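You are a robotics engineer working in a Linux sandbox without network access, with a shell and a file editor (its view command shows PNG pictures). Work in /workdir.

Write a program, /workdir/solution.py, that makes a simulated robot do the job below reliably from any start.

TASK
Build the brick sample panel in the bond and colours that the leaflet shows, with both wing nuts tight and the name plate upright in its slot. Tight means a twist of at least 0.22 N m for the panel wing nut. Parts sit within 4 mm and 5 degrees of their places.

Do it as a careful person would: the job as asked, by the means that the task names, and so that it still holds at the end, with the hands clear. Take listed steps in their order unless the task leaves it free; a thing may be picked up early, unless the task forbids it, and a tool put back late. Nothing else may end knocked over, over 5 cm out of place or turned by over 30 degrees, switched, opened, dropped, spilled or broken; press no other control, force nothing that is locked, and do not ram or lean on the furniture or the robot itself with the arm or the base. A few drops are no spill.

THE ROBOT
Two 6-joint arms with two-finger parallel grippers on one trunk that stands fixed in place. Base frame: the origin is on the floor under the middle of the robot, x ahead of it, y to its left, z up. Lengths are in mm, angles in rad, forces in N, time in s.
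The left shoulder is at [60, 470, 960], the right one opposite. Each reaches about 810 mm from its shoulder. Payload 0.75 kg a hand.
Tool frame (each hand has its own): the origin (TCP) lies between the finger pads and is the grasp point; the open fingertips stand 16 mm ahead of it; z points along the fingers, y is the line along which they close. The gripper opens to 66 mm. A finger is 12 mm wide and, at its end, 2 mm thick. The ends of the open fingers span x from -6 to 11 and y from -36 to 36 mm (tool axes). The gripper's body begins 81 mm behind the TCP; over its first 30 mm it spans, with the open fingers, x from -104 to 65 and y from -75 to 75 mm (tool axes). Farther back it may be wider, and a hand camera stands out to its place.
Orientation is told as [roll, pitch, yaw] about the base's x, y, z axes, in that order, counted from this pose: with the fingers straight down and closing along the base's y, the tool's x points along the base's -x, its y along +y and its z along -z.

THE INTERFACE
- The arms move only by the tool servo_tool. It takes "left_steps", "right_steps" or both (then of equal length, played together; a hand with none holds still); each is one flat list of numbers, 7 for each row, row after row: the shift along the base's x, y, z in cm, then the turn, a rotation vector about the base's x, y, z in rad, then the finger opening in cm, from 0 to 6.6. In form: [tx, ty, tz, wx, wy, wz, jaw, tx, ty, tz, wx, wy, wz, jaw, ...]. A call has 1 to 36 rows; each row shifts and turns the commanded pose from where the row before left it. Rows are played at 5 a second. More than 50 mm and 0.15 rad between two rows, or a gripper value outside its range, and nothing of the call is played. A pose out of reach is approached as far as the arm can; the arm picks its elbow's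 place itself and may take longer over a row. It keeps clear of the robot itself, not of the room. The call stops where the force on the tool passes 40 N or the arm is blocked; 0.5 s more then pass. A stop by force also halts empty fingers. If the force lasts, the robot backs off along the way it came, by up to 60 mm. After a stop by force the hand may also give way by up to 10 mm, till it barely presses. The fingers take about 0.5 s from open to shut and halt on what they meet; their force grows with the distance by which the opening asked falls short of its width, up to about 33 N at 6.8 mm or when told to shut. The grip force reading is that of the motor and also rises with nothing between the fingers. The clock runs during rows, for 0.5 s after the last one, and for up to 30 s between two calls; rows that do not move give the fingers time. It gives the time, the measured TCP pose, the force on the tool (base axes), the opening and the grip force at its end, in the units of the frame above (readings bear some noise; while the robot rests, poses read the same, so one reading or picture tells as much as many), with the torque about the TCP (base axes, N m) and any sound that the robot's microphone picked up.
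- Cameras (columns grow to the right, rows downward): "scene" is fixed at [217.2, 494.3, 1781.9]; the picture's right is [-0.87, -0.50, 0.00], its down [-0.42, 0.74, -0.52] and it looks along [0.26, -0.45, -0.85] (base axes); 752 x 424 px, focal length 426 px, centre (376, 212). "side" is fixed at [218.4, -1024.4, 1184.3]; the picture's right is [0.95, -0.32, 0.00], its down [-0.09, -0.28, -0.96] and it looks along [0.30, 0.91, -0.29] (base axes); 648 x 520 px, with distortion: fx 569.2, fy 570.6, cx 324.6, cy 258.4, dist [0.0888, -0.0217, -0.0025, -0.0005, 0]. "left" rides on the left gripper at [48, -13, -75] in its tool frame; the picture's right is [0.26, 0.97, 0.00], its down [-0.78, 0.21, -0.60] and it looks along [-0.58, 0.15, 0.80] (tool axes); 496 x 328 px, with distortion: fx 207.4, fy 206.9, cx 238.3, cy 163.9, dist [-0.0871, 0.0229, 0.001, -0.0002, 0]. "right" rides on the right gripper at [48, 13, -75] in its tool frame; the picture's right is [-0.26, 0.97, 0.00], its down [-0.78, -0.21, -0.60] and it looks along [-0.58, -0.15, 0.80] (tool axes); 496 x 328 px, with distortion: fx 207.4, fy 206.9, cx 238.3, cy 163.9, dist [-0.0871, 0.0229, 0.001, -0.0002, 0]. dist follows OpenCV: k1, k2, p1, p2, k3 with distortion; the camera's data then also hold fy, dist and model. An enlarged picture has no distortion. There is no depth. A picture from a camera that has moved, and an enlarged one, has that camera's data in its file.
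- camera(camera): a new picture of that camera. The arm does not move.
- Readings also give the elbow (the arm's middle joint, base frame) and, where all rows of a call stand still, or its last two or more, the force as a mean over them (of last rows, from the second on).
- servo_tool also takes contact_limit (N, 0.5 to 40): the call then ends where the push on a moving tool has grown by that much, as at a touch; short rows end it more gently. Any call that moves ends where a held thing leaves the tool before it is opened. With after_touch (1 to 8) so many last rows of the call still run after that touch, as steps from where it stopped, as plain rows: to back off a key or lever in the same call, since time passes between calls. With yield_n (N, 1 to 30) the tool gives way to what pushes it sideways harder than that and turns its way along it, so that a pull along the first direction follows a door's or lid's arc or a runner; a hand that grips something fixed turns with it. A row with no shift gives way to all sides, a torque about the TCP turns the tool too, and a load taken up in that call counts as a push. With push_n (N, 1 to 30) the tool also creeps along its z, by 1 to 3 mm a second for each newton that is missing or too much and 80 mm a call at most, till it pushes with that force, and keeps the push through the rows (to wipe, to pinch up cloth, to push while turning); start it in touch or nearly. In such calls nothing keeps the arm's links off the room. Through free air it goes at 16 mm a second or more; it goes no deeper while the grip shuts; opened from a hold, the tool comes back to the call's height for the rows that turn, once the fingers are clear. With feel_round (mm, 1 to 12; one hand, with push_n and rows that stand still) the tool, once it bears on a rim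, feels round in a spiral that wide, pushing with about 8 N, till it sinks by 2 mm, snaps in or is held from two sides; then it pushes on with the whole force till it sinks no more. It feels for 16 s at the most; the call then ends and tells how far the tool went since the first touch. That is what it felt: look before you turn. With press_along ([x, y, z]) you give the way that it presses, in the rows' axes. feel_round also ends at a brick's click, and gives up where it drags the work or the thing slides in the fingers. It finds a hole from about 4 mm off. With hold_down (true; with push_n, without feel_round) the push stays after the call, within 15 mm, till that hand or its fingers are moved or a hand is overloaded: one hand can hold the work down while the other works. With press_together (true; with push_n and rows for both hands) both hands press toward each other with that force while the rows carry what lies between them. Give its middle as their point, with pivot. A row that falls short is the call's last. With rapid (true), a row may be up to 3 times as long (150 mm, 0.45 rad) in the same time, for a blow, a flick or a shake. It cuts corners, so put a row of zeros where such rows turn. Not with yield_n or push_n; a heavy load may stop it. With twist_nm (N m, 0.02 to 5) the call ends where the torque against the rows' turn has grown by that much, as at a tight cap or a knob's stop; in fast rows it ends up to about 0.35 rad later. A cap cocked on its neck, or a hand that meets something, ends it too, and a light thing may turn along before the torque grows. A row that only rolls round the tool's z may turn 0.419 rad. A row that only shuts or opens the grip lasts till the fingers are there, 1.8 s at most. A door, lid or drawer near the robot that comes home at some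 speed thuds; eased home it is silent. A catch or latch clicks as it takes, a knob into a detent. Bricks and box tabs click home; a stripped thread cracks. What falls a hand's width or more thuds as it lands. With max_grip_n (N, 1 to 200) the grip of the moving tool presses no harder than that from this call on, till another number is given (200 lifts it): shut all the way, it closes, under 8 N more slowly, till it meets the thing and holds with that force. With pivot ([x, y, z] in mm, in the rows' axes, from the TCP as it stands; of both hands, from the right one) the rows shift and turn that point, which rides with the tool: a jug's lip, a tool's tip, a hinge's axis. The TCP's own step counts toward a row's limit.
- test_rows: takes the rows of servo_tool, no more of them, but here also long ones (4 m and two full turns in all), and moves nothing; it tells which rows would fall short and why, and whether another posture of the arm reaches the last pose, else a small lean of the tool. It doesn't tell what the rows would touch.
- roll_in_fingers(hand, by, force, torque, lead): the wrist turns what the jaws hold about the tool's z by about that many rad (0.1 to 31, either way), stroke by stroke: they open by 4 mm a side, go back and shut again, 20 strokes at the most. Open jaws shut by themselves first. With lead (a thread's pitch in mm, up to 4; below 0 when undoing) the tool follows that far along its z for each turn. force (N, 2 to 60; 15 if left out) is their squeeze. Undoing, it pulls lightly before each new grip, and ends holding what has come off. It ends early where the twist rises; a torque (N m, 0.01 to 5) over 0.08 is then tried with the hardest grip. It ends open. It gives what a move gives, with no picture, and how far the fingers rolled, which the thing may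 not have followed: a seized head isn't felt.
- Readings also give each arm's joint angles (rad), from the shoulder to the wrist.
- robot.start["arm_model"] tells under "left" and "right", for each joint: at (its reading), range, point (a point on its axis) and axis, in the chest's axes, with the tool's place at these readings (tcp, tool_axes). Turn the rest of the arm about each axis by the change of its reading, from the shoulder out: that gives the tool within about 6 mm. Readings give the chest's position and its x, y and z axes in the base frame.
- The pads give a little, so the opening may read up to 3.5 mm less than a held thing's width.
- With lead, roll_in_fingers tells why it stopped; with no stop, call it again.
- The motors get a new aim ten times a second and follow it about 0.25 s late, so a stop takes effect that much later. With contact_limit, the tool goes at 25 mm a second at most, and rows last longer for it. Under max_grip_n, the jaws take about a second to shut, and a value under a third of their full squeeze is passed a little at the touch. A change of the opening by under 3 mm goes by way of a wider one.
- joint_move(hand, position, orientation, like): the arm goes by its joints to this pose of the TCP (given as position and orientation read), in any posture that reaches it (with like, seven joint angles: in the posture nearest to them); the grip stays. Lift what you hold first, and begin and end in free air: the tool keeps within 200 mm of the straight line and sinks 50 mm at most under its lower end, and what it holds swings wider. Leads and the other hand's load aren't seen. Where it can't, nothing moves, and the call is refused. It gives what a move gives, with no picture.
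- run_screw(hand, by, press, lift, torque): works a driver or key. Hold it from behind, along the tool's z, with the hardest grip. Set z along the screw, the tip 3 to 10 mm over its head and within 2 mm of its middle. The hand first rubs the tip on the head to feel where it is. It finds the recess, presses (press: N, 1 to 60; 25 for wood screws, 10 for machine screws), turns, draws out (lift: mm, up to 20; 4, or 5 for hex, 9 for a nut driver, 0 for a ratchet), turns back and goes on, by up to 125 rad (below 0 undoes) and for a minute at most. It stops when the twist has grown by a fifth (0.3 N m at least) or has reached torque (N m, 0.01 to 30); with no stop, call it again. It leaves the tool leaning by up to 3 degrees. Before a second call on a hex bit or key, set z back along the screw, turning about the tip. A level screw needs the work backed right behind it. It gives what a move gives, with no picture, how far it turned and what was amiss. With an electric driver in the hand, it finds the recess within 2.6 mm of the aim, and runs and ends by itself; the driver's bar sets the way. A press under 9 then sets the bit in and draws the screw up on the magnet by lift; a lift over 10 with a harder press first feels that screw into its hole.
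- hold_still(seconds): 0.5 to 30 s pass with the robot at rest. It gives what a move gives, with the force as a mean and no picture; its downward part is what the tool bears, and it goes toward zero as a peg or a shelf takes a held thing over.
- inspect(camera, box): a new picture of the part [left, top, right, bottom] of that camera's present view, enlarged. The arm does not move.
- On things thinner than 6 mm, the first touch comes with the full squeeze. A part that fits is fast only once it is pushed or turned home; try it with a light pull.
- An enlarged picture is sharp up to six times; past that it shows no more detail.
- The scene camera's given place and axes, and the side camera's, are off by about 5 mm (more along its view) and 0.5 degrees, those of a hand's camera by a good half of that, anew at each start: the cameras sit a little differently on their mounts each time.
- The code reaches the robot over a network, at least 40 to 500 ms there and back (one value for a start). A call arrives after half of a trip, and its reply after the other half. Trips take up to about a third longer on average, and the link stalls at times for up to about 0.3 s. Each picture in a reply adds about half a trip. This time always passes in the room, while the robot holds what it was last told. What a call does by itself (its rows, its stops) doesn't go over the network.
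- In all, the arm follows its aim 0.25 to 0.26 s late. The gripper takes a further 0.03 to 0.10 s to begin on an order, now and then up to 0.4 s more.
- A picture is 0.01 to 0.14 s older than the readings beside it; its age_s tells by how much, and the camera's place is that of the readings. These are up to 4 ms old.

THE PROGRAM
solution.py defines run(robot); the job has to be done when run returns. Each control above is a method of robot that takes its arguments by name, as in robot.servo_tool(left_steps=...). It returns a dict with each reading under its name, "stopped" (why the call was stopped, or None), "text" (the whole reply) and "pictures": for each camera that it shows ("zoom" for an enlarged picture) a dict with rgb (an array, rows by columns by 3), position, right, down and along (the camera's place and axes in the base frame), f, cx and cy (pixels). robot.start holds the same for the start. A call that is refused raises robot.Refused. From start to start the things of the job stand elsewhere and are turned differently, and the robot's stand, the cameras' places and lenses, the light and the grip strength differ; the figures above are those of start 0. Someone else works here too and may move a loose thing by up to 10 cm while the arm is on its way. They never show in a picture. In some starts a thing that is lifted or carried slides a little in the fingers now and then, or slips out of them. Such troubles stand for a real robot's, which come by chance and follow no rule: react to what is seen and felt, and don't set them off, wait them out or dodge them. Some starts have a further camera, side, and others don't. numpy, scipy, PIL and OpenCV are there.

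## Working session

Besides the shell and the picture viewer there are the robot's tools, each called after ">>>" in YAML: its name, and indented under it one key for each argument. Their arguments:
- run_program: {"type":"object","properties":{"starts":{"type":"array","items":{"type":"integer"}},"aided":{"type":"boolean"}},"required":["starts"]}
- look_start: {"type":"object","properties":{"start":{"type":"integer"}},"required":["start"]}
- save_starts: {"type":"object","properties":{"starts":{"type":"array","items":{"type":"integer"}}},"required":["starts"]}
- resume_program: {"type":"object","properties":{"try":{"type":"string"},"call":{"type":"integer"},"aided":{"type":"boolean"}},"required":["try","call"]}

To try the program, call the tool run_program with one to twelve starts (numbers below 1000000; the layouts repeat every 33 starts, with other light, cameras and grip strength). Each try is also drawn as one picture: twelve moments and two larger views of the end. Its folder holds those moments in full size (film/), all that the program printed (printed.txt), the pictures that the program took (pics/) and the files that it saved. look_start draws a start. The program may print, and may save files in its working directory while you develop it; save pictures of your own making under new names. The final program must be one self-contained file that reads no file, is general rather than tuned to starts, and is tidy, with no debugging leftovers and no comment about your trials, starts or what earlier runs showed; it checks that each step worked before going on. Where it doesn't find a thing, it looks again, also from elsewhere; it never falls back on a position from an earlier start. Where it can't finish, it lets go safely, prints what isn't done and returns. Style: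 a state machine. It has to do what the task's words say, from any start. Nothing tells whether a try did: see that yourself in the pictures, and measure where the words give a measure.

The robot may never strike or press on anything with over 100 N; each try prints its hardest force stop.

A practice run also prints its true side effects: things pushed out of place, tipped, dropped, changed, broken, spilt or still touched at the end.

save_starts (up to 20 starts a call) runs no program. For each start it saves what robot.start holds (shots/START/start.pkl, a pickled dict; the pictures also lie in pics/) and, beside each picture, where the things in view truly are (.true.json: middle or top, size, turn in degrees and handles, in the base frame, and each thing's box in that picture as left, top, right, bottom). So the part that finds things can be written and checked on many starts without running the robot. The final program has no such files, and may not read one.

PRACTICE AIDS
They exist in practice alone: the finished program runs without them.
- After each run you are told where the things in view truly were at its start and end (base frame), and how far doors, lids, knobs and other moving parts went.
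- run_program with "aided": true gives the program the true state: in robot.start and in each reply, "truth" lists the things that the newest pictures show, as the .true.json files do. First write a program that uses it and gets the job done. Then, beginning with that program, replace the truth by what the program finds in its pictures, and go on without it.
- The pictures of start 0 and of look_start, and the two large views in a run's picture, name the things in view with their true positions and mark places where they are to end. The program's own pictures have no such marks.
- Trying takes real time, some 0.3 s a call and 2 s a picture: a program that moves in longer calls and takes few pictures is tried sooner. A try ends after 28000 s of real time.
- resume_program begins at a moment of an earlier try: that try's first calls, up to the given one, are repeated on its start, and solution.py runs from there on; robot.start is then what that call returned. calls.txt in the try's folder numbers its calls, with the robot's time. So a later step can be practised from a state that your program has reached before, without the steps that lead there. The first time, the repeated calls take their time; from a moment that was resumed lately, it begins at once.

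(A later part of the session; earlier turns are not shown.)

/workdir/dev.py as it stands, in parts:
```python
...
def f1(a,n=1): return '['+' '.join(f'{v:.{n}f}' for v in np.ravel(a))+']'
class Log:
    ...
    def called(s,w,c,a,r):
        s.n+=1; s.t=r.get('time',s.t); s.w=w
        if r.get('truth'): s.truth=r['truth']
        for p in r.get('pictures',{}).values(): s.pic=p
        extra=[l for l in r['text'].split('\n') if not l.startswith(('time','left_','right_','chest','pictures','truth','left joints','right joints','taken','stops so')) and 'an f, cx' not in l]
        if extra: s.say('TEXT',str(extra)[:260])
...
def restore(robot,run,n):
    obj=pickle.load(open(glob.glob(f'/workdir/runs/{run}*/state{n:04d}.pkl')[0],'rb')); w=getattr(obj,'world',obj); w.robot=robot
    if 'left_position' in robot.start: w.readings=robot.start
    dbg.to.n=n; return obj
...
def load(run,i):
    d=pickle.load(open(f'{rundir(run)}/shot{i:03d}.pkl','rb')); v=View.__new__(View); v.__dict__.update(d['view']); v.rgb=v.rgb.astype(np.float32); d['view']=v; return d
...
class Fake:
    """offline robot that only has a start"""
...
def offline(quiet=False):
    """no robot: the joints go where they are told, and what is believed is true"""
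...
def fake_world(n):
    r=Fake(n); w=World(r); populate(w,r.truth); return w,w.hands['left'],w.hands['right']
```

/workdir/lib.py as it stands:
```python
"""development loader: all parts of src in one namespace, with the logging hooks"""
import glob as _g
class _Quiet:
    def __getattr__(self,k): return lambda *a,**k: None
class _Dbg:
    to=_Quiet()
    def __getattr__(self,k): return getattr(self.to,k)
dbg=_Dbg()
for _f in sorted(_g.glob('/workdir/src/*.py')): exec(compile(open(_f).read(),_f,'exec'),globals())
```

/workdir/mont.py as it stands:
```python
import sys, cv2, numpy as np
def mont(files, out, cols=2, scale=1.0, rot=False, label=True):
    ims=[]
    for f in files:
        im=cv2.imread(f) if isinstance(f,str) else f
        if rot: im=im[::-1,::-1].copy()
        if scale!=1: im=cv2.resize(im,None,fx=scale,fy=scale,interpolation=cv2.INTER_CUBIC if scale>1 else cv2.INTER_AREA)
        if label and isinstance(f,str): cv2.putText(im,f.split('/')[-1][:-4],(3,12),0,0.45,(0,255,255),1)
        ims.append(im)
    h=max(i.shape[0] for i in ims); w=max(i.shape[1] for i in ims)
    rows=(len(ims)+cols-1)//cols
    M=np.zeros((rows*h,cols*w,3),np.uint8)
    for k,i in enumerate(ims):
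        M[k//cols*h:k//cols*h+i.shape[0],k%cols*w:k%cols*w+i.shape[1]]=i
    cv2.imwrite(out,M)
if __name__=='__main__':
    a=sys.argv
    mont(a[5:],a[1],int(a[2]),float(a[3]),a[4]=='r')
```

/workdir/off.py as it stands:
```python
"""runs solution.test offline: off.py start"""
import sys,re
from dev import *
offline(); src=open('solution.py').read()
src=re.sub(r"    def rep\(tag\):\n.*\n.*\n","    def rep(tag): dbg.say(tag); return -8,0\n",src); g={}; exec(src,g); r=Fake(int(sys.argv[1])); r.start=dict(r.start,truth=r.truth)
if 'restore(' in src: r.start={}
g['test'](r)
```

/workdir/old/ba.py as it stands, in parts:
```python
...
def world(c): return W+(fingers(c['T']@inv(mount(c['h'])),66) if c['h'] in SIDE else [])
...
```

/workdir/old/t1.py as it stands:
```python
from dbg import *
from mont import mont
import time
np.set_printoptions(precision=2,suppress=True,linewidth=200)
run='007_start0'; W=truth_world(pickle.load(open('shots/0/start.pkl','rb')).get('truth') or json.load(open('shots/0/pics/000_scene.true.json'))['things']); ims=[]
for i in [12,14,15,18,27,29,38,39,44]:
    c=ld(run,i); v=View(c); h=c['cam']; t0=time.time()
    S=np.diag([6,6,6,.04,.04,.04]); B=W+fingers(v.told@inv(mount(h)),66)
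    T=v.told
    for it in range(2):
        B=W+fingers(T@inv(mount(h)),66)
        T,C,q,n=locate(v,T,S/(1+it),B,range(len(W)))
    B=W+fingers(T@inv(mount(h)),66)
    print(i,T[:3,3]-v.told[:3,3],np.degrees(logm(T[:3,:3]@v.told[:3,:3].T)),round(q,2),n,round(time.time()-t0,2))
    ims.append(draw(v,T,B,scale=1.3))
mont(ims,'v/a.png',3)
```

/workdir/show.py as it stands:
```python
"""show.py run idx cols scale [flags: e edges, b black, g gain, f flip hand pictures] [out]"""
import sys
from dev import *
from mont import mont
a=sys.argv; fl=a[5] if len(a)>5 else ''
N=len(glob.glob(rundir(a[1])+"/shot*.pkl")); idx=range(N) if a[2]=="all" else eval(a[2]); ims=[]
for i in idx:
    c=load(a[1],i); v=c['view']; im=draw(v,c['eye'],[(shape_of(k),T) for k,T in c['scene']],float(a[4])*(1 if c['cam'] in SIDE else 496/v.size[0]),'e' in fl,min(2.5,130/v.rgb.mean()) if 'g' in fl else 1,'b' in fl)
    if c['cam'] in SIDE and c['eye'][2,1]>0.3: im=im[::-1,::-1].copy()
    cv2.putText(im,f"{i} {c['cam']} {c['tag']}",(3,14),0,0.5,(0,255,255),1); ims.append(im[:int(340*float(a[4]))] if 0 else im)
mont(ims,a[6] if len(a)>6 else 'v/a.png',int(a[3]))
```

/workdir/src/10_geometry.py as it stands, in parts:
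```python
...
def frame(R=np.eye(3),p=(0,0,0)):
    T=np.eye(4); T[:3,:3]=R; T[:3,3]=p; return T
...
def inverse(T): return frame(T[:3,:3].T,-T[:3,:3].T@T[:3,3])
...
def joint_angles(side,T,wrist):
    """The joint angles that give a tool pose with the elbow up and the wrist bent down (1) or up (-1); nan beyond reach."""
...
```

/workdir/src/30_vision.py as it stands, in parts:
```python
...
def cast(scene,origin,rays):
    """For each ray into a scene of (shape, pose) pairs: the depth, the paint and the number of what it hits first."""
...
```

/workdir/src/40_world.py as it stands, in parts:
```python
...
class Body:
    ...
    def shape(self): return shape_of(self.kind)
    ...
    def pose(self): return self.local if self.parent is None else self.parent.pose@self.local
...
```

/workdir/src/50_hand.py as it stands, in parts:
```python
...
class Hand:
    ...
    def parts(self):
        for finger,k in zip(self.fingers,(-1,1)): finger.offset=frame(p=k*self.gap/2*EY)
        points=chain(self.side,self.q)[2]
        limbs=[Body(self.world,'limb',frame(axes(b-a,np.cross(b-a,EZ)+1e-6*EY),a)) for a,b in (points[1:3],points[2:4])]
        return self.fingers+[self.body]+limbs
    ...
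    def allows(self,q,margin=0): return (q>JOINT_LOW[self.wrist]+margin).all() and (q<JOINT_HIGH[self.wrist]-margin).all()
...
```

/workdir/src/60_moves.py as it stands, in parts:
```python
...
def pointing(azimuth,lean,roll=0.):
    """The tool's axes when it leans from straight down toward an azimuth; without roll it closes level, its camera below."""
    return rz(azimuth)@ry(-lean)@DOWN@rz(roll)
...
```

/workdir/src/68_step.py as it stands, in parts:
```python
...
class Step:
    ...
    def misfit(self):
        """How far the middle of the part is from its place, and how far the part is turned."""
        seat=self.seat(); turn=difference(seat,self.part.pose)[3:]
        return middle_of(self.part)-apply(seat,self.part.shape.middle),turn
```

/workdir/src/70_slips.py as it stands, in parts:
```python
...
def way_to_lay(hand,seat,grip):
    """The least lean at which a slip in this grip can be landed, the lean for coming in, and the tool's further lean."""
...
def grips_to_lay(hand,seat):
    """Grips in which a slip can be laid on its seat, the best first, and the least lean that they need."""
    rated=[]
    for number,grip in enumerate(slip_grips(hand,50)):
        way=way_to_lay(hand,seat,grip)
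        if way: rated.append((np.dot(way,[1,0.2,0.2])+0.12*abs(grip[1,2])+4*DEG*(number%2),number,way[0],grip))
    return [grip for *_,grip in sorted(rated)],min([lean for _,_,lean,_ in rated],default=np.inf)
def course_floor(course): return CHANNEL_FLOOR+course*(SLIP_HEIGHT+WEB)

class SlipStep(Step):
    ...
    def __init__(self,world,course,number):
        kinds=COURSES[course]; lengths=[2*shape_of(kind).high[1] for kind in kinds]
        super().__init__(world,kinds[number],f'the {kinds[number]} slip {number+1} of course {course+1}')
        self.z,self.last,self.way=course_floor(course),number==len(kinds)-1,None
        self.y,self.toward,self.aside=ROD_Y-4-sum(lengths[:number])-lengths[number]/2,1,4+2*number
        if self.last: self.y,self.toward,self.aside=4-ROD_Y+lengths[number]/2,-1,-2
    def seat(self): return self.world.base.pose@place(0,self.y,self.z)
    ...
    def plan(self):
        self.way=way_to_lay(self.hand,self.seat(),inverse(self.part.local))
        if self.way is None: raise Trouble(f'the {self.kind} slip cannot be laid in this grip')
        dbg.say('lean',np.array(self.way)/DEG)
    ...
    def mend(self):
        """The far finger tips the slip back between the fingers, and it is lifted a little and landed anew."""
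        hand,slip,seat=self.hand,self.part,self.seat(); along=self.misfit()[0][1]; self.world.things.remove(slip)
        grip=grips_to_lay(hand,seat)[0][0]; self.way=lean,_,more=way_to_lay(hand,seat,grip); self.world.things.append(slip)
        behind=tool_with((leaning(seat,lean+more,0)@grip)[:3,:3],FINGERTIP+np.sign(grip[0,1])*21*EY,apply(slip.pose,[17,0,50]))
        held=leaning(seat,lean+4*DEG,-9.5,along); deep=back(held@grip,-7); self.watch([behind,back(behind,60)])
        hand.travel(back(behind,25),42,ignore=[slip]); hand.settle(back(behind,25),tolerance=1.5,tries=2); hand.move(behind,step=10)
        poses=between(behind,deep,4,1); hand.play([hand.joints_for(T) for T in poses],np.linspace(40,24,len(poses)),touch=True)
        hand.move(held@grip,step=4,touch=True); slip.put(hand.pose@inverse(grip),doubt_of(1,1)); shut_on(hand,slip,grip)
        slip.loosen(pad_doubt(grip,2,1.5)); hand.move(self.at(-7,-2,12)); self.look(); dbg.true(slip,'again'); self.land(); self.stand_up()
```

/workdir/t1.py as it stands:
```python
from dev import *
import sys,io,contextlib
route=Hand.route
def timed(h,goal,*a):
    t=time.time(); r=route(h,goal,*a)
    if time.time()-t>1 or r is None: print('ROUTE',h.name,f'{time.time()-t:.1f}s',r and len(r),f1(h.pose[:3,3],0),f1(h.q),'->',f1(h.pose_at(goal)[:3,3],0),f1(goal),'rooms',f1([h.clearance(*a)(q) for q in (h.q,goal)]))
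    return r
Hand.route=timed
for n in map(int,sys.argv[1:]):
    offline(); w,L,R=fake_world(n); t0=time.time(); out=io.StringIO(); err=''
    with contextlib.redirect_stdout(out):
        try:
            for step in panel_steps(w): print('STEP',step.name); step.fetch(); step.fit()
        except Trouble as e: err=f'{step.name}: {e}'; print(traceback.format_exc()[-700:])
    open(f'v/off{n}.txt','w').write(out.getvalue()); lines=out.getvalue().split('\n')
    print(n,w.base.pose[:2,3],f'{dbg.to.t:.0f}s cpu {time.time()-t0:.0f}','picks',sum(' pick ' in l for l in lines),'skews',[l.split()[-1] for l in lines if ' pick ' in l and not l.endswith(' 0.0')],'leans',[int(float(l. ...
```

```bash
cd /workdir && python3 - <<'E'
p='/workdir/src/70_slips.py'; s=open(p).read()
s=s.replace("""        hand,slip,seat=self.hand,self.part,self.seat(); along=self.misfit()[0][1]; self.world.things.remove(slip)
        grip=grips_to_lay(hand,seat)[0][0]; self.way=lean,_,more=way_to_lay(hand,seat,grip); self.world.things.append(slip)
""","""        hand,slip,seat,grip=self.hand,self.part,self.seat(),self.grip; along=self.misfit()[0][1]; lean,_,more=self.way
""")
s=s.replace("""        self.way=way_to_lay(self.hand,self.seat(),inverse(self.part.local))
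""","""        self.grip=inverse(self.part.local); self.way=way_to_lay(self.hand,self.seat(),self.grip)
""")
s=s.replace("self.z,self.last,self.way=course_floor(course),number==len(kinds)-1,None","self.z,self.last=course_floor(course),number==len(kinds)-1; self.grip=self.way=None")
open(p,'w').write(s)
E
sed -i "s/int(float(l.split()\[2\])+.5) for l in lines if 's lean' in l/int(float(l.split()[2][1:])+.5) for l in lines if 's lean' in l][::2]+[0 for _ in ()/" t1.py; OMP_NUM_THREADS=1 timeout 300 python3 off.py 0 | grep -v "^.*s \(miss\|holes\|landed\|edge\|gap\)" | cut -c1-150 | tail -50
```

```text
0s STEP the full brown slip 1 of course 3
0s lean [32.0 34.0 8.0]
7s lean [32.0 34.0 8.0]
16s rel [0.0 0.0 0.0] [-0.0 -0.0 0.0] 0.7
29s rel [0.0 0.0 0.0] [-0.0 -0.0 0.0] 0.7
29s STEP the full brown slip 2 of course 3
29s left lean inf
29s right lean 20.0
29s pick full brown right [507.8 -458.1 740.0] z [0.0 0.5 -0.9] skew 0.0
38s lean [20.0 24.0 8.0]
45s lean [20.0 24.0 8.0]
55s rel [0.0 0.0 0.0] [-0.0 -0.0 0.0] 0.7
55s STEP the rail on course 3
55s pick rail left [508.5 -59.6 740.1] z [0.0 -0.6 -0.8] skew 0.0
95s rel [0.0 0.0 0.0] [-0.0 -0.0 0.0] 0.7
95s STEP the half buff slip 1 of course 4
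95s left lean 28.0
95s right lean inf
95s pick half buff right [566.3 -326.9 740.0] z [0.0 0.0 -1.0] skew 0.0
116s pick half buff left [400.0 0.0 740.0] z [0.0 -0.6 -0.8] skew 0.0
125s lean [28.0 34.0 8.0]
130s lean [28.0 34.0 8.0]
139s rel [0.0 0.0 0.0] [-0.0 -0.0 0.0] 0.7
139s STEP the full red slip 2 of course 4
139s left lean inf
139s right lean 32.0
139s pick full red left [460.4 323.1 739.6] z [0.0 0.0 -1.0] skew 0.0
156s pick full red right [400.0 -0.0 740.0] z [0.0 0.8 -0.6] skew 0.0
165s lean [32.0 38.0 8.0]
171s lean [32.0 38.0 8.0]
180s rel [0.0 -0.0 0.0] [-0.0 -0.0 0.0] 0.7
180s STEP the half buff slip 3 of course 4
180s left lean inf
180s right lean 18.0
180s pick half buff right [626.5 -385.7 739.9] z [0.0 0.6 -0.8] skew 0.0
189s lean [18.0 24.0 4.0]
194s lean [18.0 24.0 4.0]
204s rel [0.0 -0.0 0.0] [-0.0 -0.0 0.0] 0.7
204s STEP the rail on course 4
204s pick rail right [567.7 -29.3 739.9] z [0.0 0.5 -0.9] skew 0.0
220s pick rail left [400.0 0.0 740.0] z [0.0 -0.5 -0.9] skew 0.0
258s rel [0.0 0.0 0.0] [-0.0 -0.0 0.0] 0.7
```

>>> resume_program:
  try: "039_start0"
  call: 248
  aided: true

```text
start 0: the program ran to its end; ended at 424 s after 46 calls; force stops 0; side effects: none; picture: runs/041_start0/film.png
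truly, at the start (base frame, mm): brick slip middle [410.0, 321.0, 768.0], turned -96.0 degrees; brick slip middle [454.0, -444.0, 768.0], turned -91.0 degrees; joint rail middle [402.0, -55.0, 746.0], turned -94.0 degrees; half brick slip middle [565.0, 264.0, 768.0], turned -80.0 degrees; brick slip middle [391.0, -412.0, 768.0], turned -91.0 degrees; half brick slip middle [745.0, 181.0, 768.0], turned -124.0 degrees; joint rail middle [460.0, -60.0, 746.0], turned -90.0 degrees; brick slip middle [509.0, 304.0, 768.0], turned -94.0 degrees; brick slip middle [508.0, -458.0, 768.0], turned -85.0 degrees; joint rail middle [508.0, -60.0, 746.0], turned -90.0 degrees; half brick slip middle [566.0, -327.0, 768.0], turned -87.0 degrees; brick slip middle [461.0, 323.0, 768.0], turned -93.0 degrees; half brick slip middle [626.0, -386.0, 768.0], turned -85.0 degrees; joint rail middle [568.0, -29.0, 746.0], turned -91.0 degrees; name plate middle [690.0, 275.0, 768.0], turned -90.0 degrees; panel wing nut middle [590.0, -514.0, 751.0], turned -119.0 degrees
truly, at the end (base frame, mm): brick slip middle [671.0, 43.0, 782.0], turned -90.0 degrees; brick slip middle [670.0, -163.0, 782.0], turned -90.0 degrees; joint rail middle [670.0, -60.0, 814.0], turned -90.0 degrees; half brick slip middle [668.0, 94.0, 847.0], turned -90.0 degrees; brick slip middle [670.0, -59.0, 845.0], turned -90.0 degrees; half brick slip middle [670.0, -214.0, 845.0], turned -90.0 degrees; joint rail middle [670.0, -61.0, 879.0], turned -90.0 degrees; brick slip middle [676.0, 43.0, 911.0], turned -90.0 degrees; brick slip middle [508.0, -458.0, 768.0], turned -85.0 degrees; joint rail middle [508.0, -60.0, 746.0], turned -90.0 degrees; half brick slip middle [566.0, -327.0, 768.0], turned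 -87.0 degrees; brick slip middle [461.0, 323.0, 768.0], turned -93.0 degrees; half brick slip middle [626.0, -386.0, 768.0], turned -85.0 degrees; joint rail middle [568.0, -29.0, 746.0], turned -91.0 degrees; name plate middle [690.0, 275.0, 768.0], turned -90.0 degrees; panel wing nut middle [590.0, -514.0, 751.0], turned -119.0 degrees
```

```bash
cd /workdir; ./lg 'look\|snap\|miss\|shut\|seen\|left lean\|right lean' | cut -c1-150 | tail -120
```

```text
/workdir/runs/041_start0
#249 0s snap 0 scene leaflet
#249 0s STEP the full brown slip 1 of course 3
#249 0s lean [32.0 34.0 8.0]
#252 378s look 1 right q0.51 n221 x2.2 hand[0.8 -0.1 2.1][0.3 -0.2 -0.1] full brown[-0.7 -0.7 0.5][-0.3 0.6 -0.2] m0.51
#253 378s look 2 left q0.62 n329 x1.7 hand[0.6 0.7 0.1][0.1 -0.1 0.1] full brown[0.6 0.4 -0.4][0.0 0.1 0.0] m0.86
#253 378s hover full brown est [654.7 40.8 977.9] yaw 0.1 tilt 33.1 | true [655 42 977] 0.0 33
#253 378s lean [30.0 34.0 8.0]
#257 383s look 3 right q0.63 n165 x2.1 hand[0.3 -0.1 0.9][0.0 -0.1 0.0] full brown[-0.1 0.1 -0.3][-0.1 0.2 0.0] m0.66
#258 383s look 4 left q0.57 n277 x1.3 hand[0.1 -0.1 0.2][-0.0 -0.0 0.0] full brown[0.2 -0.0 -0.2][-0.1 -0.1 -0.0] m0.78
#258 383s low full brown est [655.2 37.2 912.8] yaw -0.0 tilt 30.2 | true [655 38 912] 0.0 30
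#258 383s edge [-9.3 -9.3 -107.0 96.0 2.9 2.9]
#259 386s landed [-10.8 -9.2 -102.0 101.0 5.5 3.8] 4 11
#260 386s snap 5 right 
#260 386s  full brown est [654.0 42.5 914.5] yaw -0.4 tilt 31.0 | true [654 43 913] 0.0 31
#261 388s landed [-10.1 -8.8 -102.3 100.7 3.3 1.6] 7 11
#262 388s snap 6 right 
#262 388s  full brown est [654.6 42.2 912.3] yaw -0.4 tilt 30.9 | true [654 42 912] 0.0 31
#263 390s landed [-8.7 -8.1 -102.7 100.2 4.8 1.9] 10 11
#264 390s snap 7 right 
#264 390s  full brown est [655.5 41.9 913.2] yaw -0.2 tilt 31.1 | true [655 42 912] 0.0 32
#265 392s landed [-8.5 -7.7 -103.2 99.8 4.4 1.3] 13 11
#266 392s snap 8 right 
#266 392s  full brown est [655.8 41.4 912.7] yaw -0.2 tilt 31.2 | true [655 41 912] 0.0 32
#270 397s look 9 right q0.52 n230 x4.4 hand[-0.7 0.5 -1.9][-0.1 0.2 0.0]
#271 397s look 10 left q0.55 n420 x2.0 hand[0.0 0.4 -0.1][-0.0 0.1 0.0]
#271 397s stood full brown est [675.4 41.2 910.0] yaw 0.0 tilt 6.9 | true [675 42 911] 0.0 7
#271 397s rel [5.2 -1.3 1.1] [0.1 6.9 0.1] 0.72
#271 397s MARK fitted real 64s
#278 408s shut left [638.1 53.9 931.5] q [0.55 0.90 0.81 0.51 0.66 1.66] F [2.7 -2.8 -4.5] M [0.00 -0.06 0.06] gap 19.6 32.6
#280 409s look 11 right q0.59 n154 x2.0 hand[0.2 -0.3 0.4][-0.0 -0.1 -0.0] full brown[0.1 2.2 1.9][-1.4 -0.6 -1.2] m0.63
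#281 409s look 12 left q0.54 n286 x2.9 hand[-1.0 -0.3 -0.6][0.2 0.0 -0.3] full brown[-1.7 0.8 1.1][0.7 0.3 0.9] m0.48
#281 409s again full brown est [653.3 41.0 917.3] yaw -0.5 tilt 30.4 | true [654 43 916] 0.0 31
#282 412s landed [-11.1 -9.5 -102.4 100.6 5.5 3.8] 4 11
#283 412s snap 13 right 
#283 412s  full brown est [653.7 41.9 914.5] yaw -0.4 tilt 31.3 | true [654 43 913] 0.0 31
#284 414s landed [-11.0 -9.5 -102.4 100.6 5.0 3.4] 7 11
#285 414s snap 14 right 
#285 414s  full brown est [653.8 41.9 914.1] yaw -0.4 tilt 31.2 | true [654 43 912] 0.0 31
#286 416s landed [-10.3 -8.5 -102.7 100.3 4.8 3.0] 10 11
#287 416s snap 15 right 
#287 416s  full brown est [654.6 41.6 913.8] yaw -0.5 tilt 31.2 | true [655 43 912] 0.0 31
#288 418s landed [-8.0 -7.5 -103.4 99.5 5.3 1.9] 13 11
#289 418s snap 16 right 
#289 418s  full brown est [656.1 41.1 913.5] yaw -0.1 tilt 31.5 | true [656 43 912] 1.0 31
#293 423s look 17 right q0.50 n227 x3.1 hand[0.2 -0.1 -1.2][-0.1 0.1 -0.1]
#294 423s look 18 left q0.56 n420 x1.9 hand[0.2 0.0 0.2][-0.2 0.1 0.2]
#294 423s stood full brown est [675.7 42.0 910.2] yaw 0.0 tilt 8.2 | true [676 43 911] 0.0 9
#294 423s rel [5.5 -0.5 1.3] [0.1 8.2 0.1] 0.74
#294 423s MARK mended real 136s
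```

```bash
cd /workdir && cat > t3.py <<'E'
from dev import *
for i in (1,3,5,8,9,17):
    d=load('041',i); print(i,[(t['name'][:5],t['centre'],t['tilt']) for t in d['truth'] if abs(t['centre'][0]-665)<20 and 840<t['centre'][2]<925 and t['centre'][1]>-100])
E
python3 t3.py; python3 show.py 041 "[0]" 1 2.6 g v/b.png;  python3 show.py 041 "[8,17]" 2 1.3 eg
```

```text
1 [('half ', [668.0, 94.0, 847.0], 11), ('brick', [671.0, -59.0, 845.0], 0), ('joint', [670.0, -61.0, 879.0], 3)]
3 [('half ', [668.0, 94.0, 847.0], 11), ('brick', [671.0, -59.0, 845.0], 0), ('joint', [670.0, -61.0, 879.0], 3), ('brick', [655.0, 38.0, 912.0], 30)]
5 [('half ', [668.0, 94.0, 847.0], 12), ('brick', [671.0, -59.0, 846.0], 0), ('joint', [669.0, -61.0, 879.0], 2), ('brick', [654.0, 43.0, 913.0], 31)]
8 [('half ', [668.0, 94.0, 847.0], 12), ('brick', [671.0, -59.0, 845.0], 0), ('joint', [670.0, -61.0, 879.0], 2), ('brick', [655.0, 41.0, 912.0], 32)]
9 [('half ', [668.0, 94.0, 847.0], 11), ('brick', [671.0, -59.0, 845.0], 0), ('joint', [670.0, -61.0, 879.0], 7), ('brick', [675.0, 42.0, 911.0], 7)]
17 [('half ', [668.0, 94.0, 847.0], 11), ('brick', [670.0, -59.0, 845.0], 0), ('joint', [670.0, -61.0, 879.0], 9), ('brick', [676.0, 43.0, 911.0], 9)]
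```

View /workdir/v/a.png

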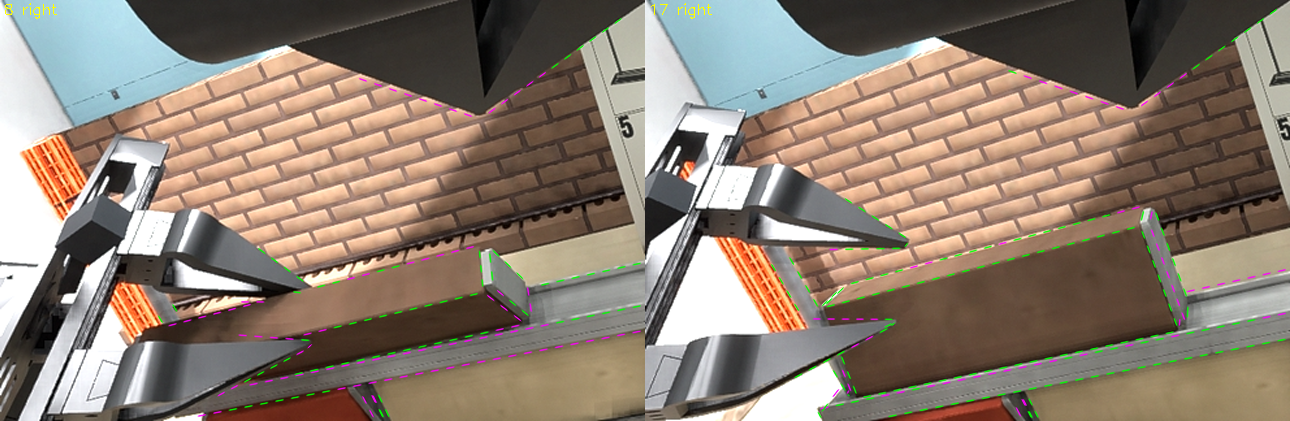

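View /workdir/v/b.png

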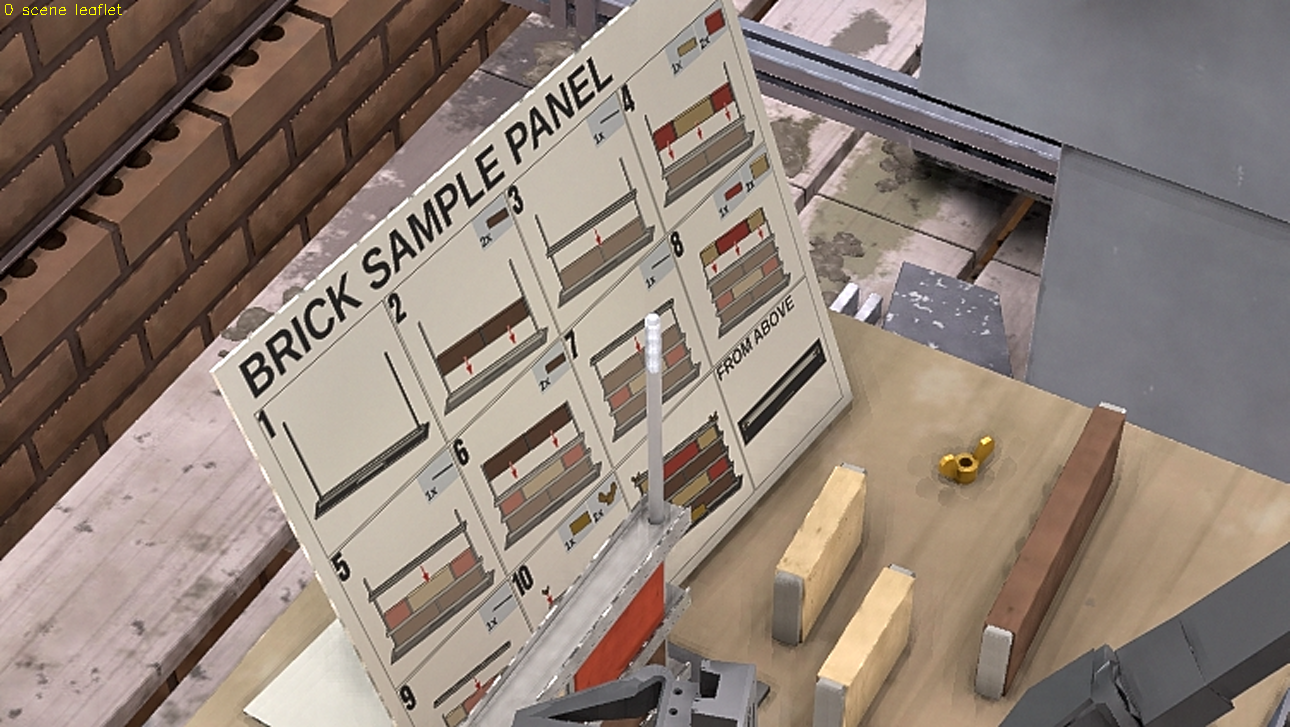

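```bash
cd /workdir && cat > t3.py <<'E'
from dev import *
ims=[]
for n in list(range(20)):
    r=Fake(n); p=r.start['pictures']['scene']
    print(n,f1(p['position'],0),f1(p['along'],2),'f',round(p['f']),p['rgb'].shape[:2],'dist' in p,list(r.start['pictures'])[3:],'L',f1(r.start['left_position'],0),'R',f1(r.start['right_position'],0),'hand',r.start['pictures']['left']['rgb'].shape[:2],round(r.start['pictures']['left']['f']))
    im=cv2.resize(p['rgb'][:,:,::-1],(376,212),interpolation=cv2.INTER_AREA); cv2.putText(im,str(n),(3,16),0,0.6,(0,255,255),2); ims.append(im)
from mont import mont
mont(ims,'v/a.png',4)
E
python3 t3.py
```

```text
0 [217 494 1782] [0.26 -0.45 -0.85] f 426 (424, 752) False ['side'] L [278 79 1083] R [286 -208 1135] hand (328, 496) 207
1 [161 629 1666] [0.34 -0.56 -0.75] f 431 (424, 752) False ['side'] L [272 100 1083] R [262 -122 1121] hand (328, 496) 207
2 [72 493 1830] [0.33 -0.40 -0.86] f 442 (424, 752) False ['side'] L [275 90 1083] R [306 -177 1084] hand (328, 496) 207
3 [142 790 1564] [0.33 -0.68 -0.65] f 448 (424, 752) False ['side'] L [268 109 1083] R [270 -103 1083] hand (328, 496) 207
4 [300 -727 1721] [0.19 0.54 -0.82] f 425 (424, 752) False ['side'] L [280 70 1083] R [303 -180 1084] hand (328, 496) 207
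5 [772 -640 1676] [-0.30 0.51 -0.80] f 402 (424, 752) False ['side'] L [278 78 1083] R [306 -177 1124] hand (328, 496) 207
6 [-216 -994 2322] [0.34 0.50 -0.79] f 582 (424, 752) False ['side'] L [271 100 1117] R [306 -176 1122] hand (328, 496) 207
7 [760 -659 1697] [-0.30 0.53 -0.80] f 418 (424, 752) False ['side'] L [268 106 1083] R [270 -104 1084] hand (328, 496) 207
8 [808 -583 1688] [-0.34 0.49 -0.81] f 412 (424, 752) False ['side'] L [270 104 1083] R [261 -124 1128] hand (328, 496) 207
9 [-276 900 2346] [0.40 -0.46 -0.79] f 582 (424, 752) False ['side'] L [274 91 1083] R [315 -160 1084] hand (328, 496) 207
10 [315 804 1584] [0.10 -0.71 -0.70] f 426 (424, 752) False ['side'] L [272 98 1083] R [304 -179 1084] hand (328, 496) 207
11 [165 -841 1499] [0.27 0.73 -0.63] f 401 (424, 752) False ['side'] L [275 88 1082] R [313 -165 1106] hand (328, 496) 207
12 [288 -761 1620] [0.21 0.63 -0.75] f 401 (424, 752) False ['side'] L [279 75 1082] R [267 -109 1114] hand (328, 496) 207
13 [87 773 1566] [0.38 -0.66 -0.65] f 446 (424, 752) False ['side'] L [268 107 1083] R [304 -180 1085] hand (328, 496) 207
14 [733 476 1814] [-0.30 -0.35 -0.89] f 478 (424, 752) False ['side'] L [273 96 1083] R [272 -97 1083] hand (328, 496) 207
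15 [212 -703 1674] [0.20 0.58 -0.79] f 408 (424, 752) False ['side'] L [272 97 1123] R [269 -105 1083] hand (328, 496) 207
16 [-19 -567 1788] [0.39 0.42 -0.82] f 465 (424, 752) False ['side'] L [278 80 1083] R [310 -168 1084] hand (328, 496) 207
17 [6 -537 1733] [0.42 0.44 -0.80] f 460 (424, 752) False ['side'] L [271 99 1083] R [352 -226 1084] hand (328, 496) 207
18 [148 -817 1513] [0.28 0.71 -0.64] f 404 (424, 752) False ['side'] L [268 108 1109] R [312 -166 1084] hand (328, 496) 207
19 [117 -693 1651] [0.31 0.58 -0.75] f 421 (424, 752) False ['side'] L [278 78 1105] R [268 -106 1123] hand (328, 496) 207
```

View /workdir/v/a.png

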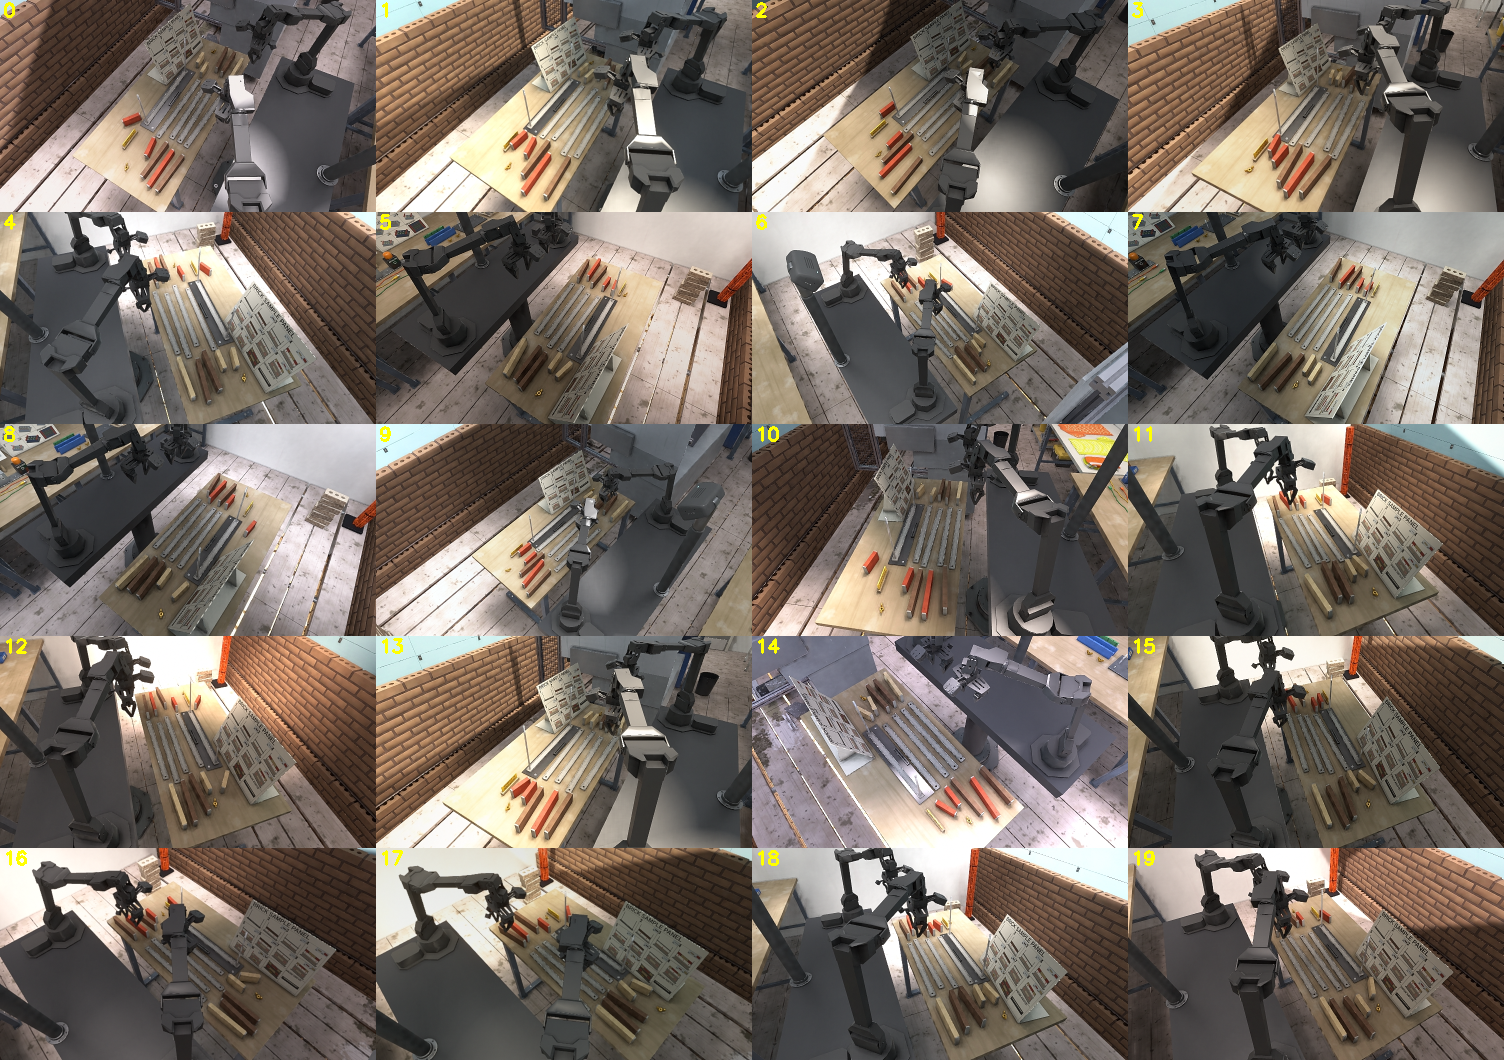

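```bash
cd /workdir && cat > t3.py <<'E'
from dev import *
offline(True)
W=[fake_world(n)[0] for n in range(20)]
pts=np.array([[x,y,760] for x in range(330,780,30) for y in range(-540,541,30)],float)
def hidden(w,side,T):
    h=w.hands[side]; q=joint_angles(h.side,T,1)
    if np.isnan(q).any() or not h.allows(q,0.1): return None
    w.readings=dict(w.readings); w.readings[side+'_joint angles']=np.insert(q,2,0); w.readings['time']+=1
    eye=w.cameras['scene'].pose[:3,3]; return cast([(b.shape,b.pose) for b in h.parts()],eye,pts-eye)[0]<1
out=[]
for x,y,z,az,lean,roll in itertools.product((170,200,230),(110,170,230),(1020,1060),(-1.2,-0.8),(0.3,0.7,1.0),(0,-0.6,0.6,-1.2,1.2)):
    s=[]
    for w in [W[i] for i in (0,3,6,9,11,16,17,18,19)]:
        a=[hidden(w,n,frame(pointing(az*k,lean,roll*k),[x,y*k,z])) for n,k in SIDE.items()]
        if a[0] is None: break
        s.append((a[0]|a[1]).mean())
    else: out.append((np.mean(s),max(s),x,y,z,az,lean,roll,f1(W[0].hands['left'].q,2)))
for o in sorted(out)[:12]+[o for o in sorted(out) if o[2]==230 and o[4]==1060][:8]: print(np.round(o[:2],3),*o[2:])
E
OMP_NUM_THREADS=1 python3 t3.py; python3 -c "
import pickle;s=pickle.load(open('/workdir/shots/0/start.pkl','rb'));print(s.keys())"
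```

```text
[0. 0.] 170 110 1020 -0.8 1.0 0 [1.60 -0.29 2.33 -1.23 0.70 1.65]
[0. 0.] 170 170 1020 -0.8 1.0 0 [1.61 -0.51 2.50 -1.17 0.72 1.58]
[0. 0.] 170 170 1020 -0.8 1.0 0.6 [1.61 -0.51 2.50 -1.17 0.72 0.98]
[0. 0.] 170 230 1020 -0.8 1.0 0 [1.63 -0.78 2.64 -1.06 0.79 1.43]
[0. 0.] 170 170 1020 -0.8 1.0 -1.2 [1.61 -0.51 2.50 -1.17 0.72 2.78]
[0. 0.] 170 170 1020 -0.8 1.0 1.2 [1.61 -0.51 2.50 -1.17 0.72 0.38]
[0. 0.] 170 170 1060 -0.8 1.0 0 [1.61 -0.57 2.40 -1.02 0.80 1.37]
[0. 0.] 170 230 1020 -0.8 1.0 0.6 [1.63 -0.78 2.64 -1.06 0.79 0.83]
[0. 0.] 170 230 1020 -0.8 1.0 1.2 [1.63 -0.78 2.64 -1.06 0.79 0.23]
[0. 0.] 170 110 1020 -0.8 1.0 0.6 [1.60 -0.29 2.33 -1.23 0.70 1.05]
[0. 0.] 170 110 1020 -0.8 1.0 1.2 [1.60 -0.29 2.33 -1.23 0.70 0.45]
[0. 0.] 170 230 1020 -0.8 1.0 -1.2 [1.63 -0.78 2.64 -1.06 0.79 2.63]
[0.01 0.02] 230 230 1060 -0.8 1.0 1.2 [1.15 -0.77 2.50 -0.63 0.52 -0.44]
[0.02 0.03] 230 170 1060 -0.8 1.0 1.2 [1.28 -0.54 2.38 -0.88 0.53 -0.11]
[0.02 0.03] 230 230 1060 -0.8 1.0 0.6 [1.15 -0.77 2.50 -0.63 0.52 0.16]
[0.02 0.04] 230 230 1060 -0.8 1.0 0 [1.15 -0.77 2.50 -0.63 0.52 0.76]
[0.02 0.04] 230 170 1060 -0.8 1.0 0.6 [1.28 -0.54 2.38 -0.88 0.53 0.49]
[0.02 0.05] 230 170 1060 -0.8 1.0 0 [1.28 -0.54 2.38 -0.88 0.53 1.09]
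[0.02 0.05] 230 110 1060 -0.8 1.0 1.2 [1.35 -0.33 2.22 -1.00 0.55 0.05]
[0.03 0.05] 230 230 1060 -0.8 1.0 -1.2 [1.15 -0.77 2.50 -0.63 0.52 1.96]
dict_keys(['stopped', 'text', 'time', 'left_position', 'left_orientation', 'left_force', 'left_wrist_torque', 'left_finger_gap', 'left_gripper_force', 'left_joint angles', 'left_elbow', 'right_position', 'right_orientation', 'right_force', 'right_wrist_torque', 'right_finger_gap', 'right_gripper_force', 'right_joint angles', 'right_elbow', 'chest position', 'chest axes', 'pictures', 'arm_model'])
```

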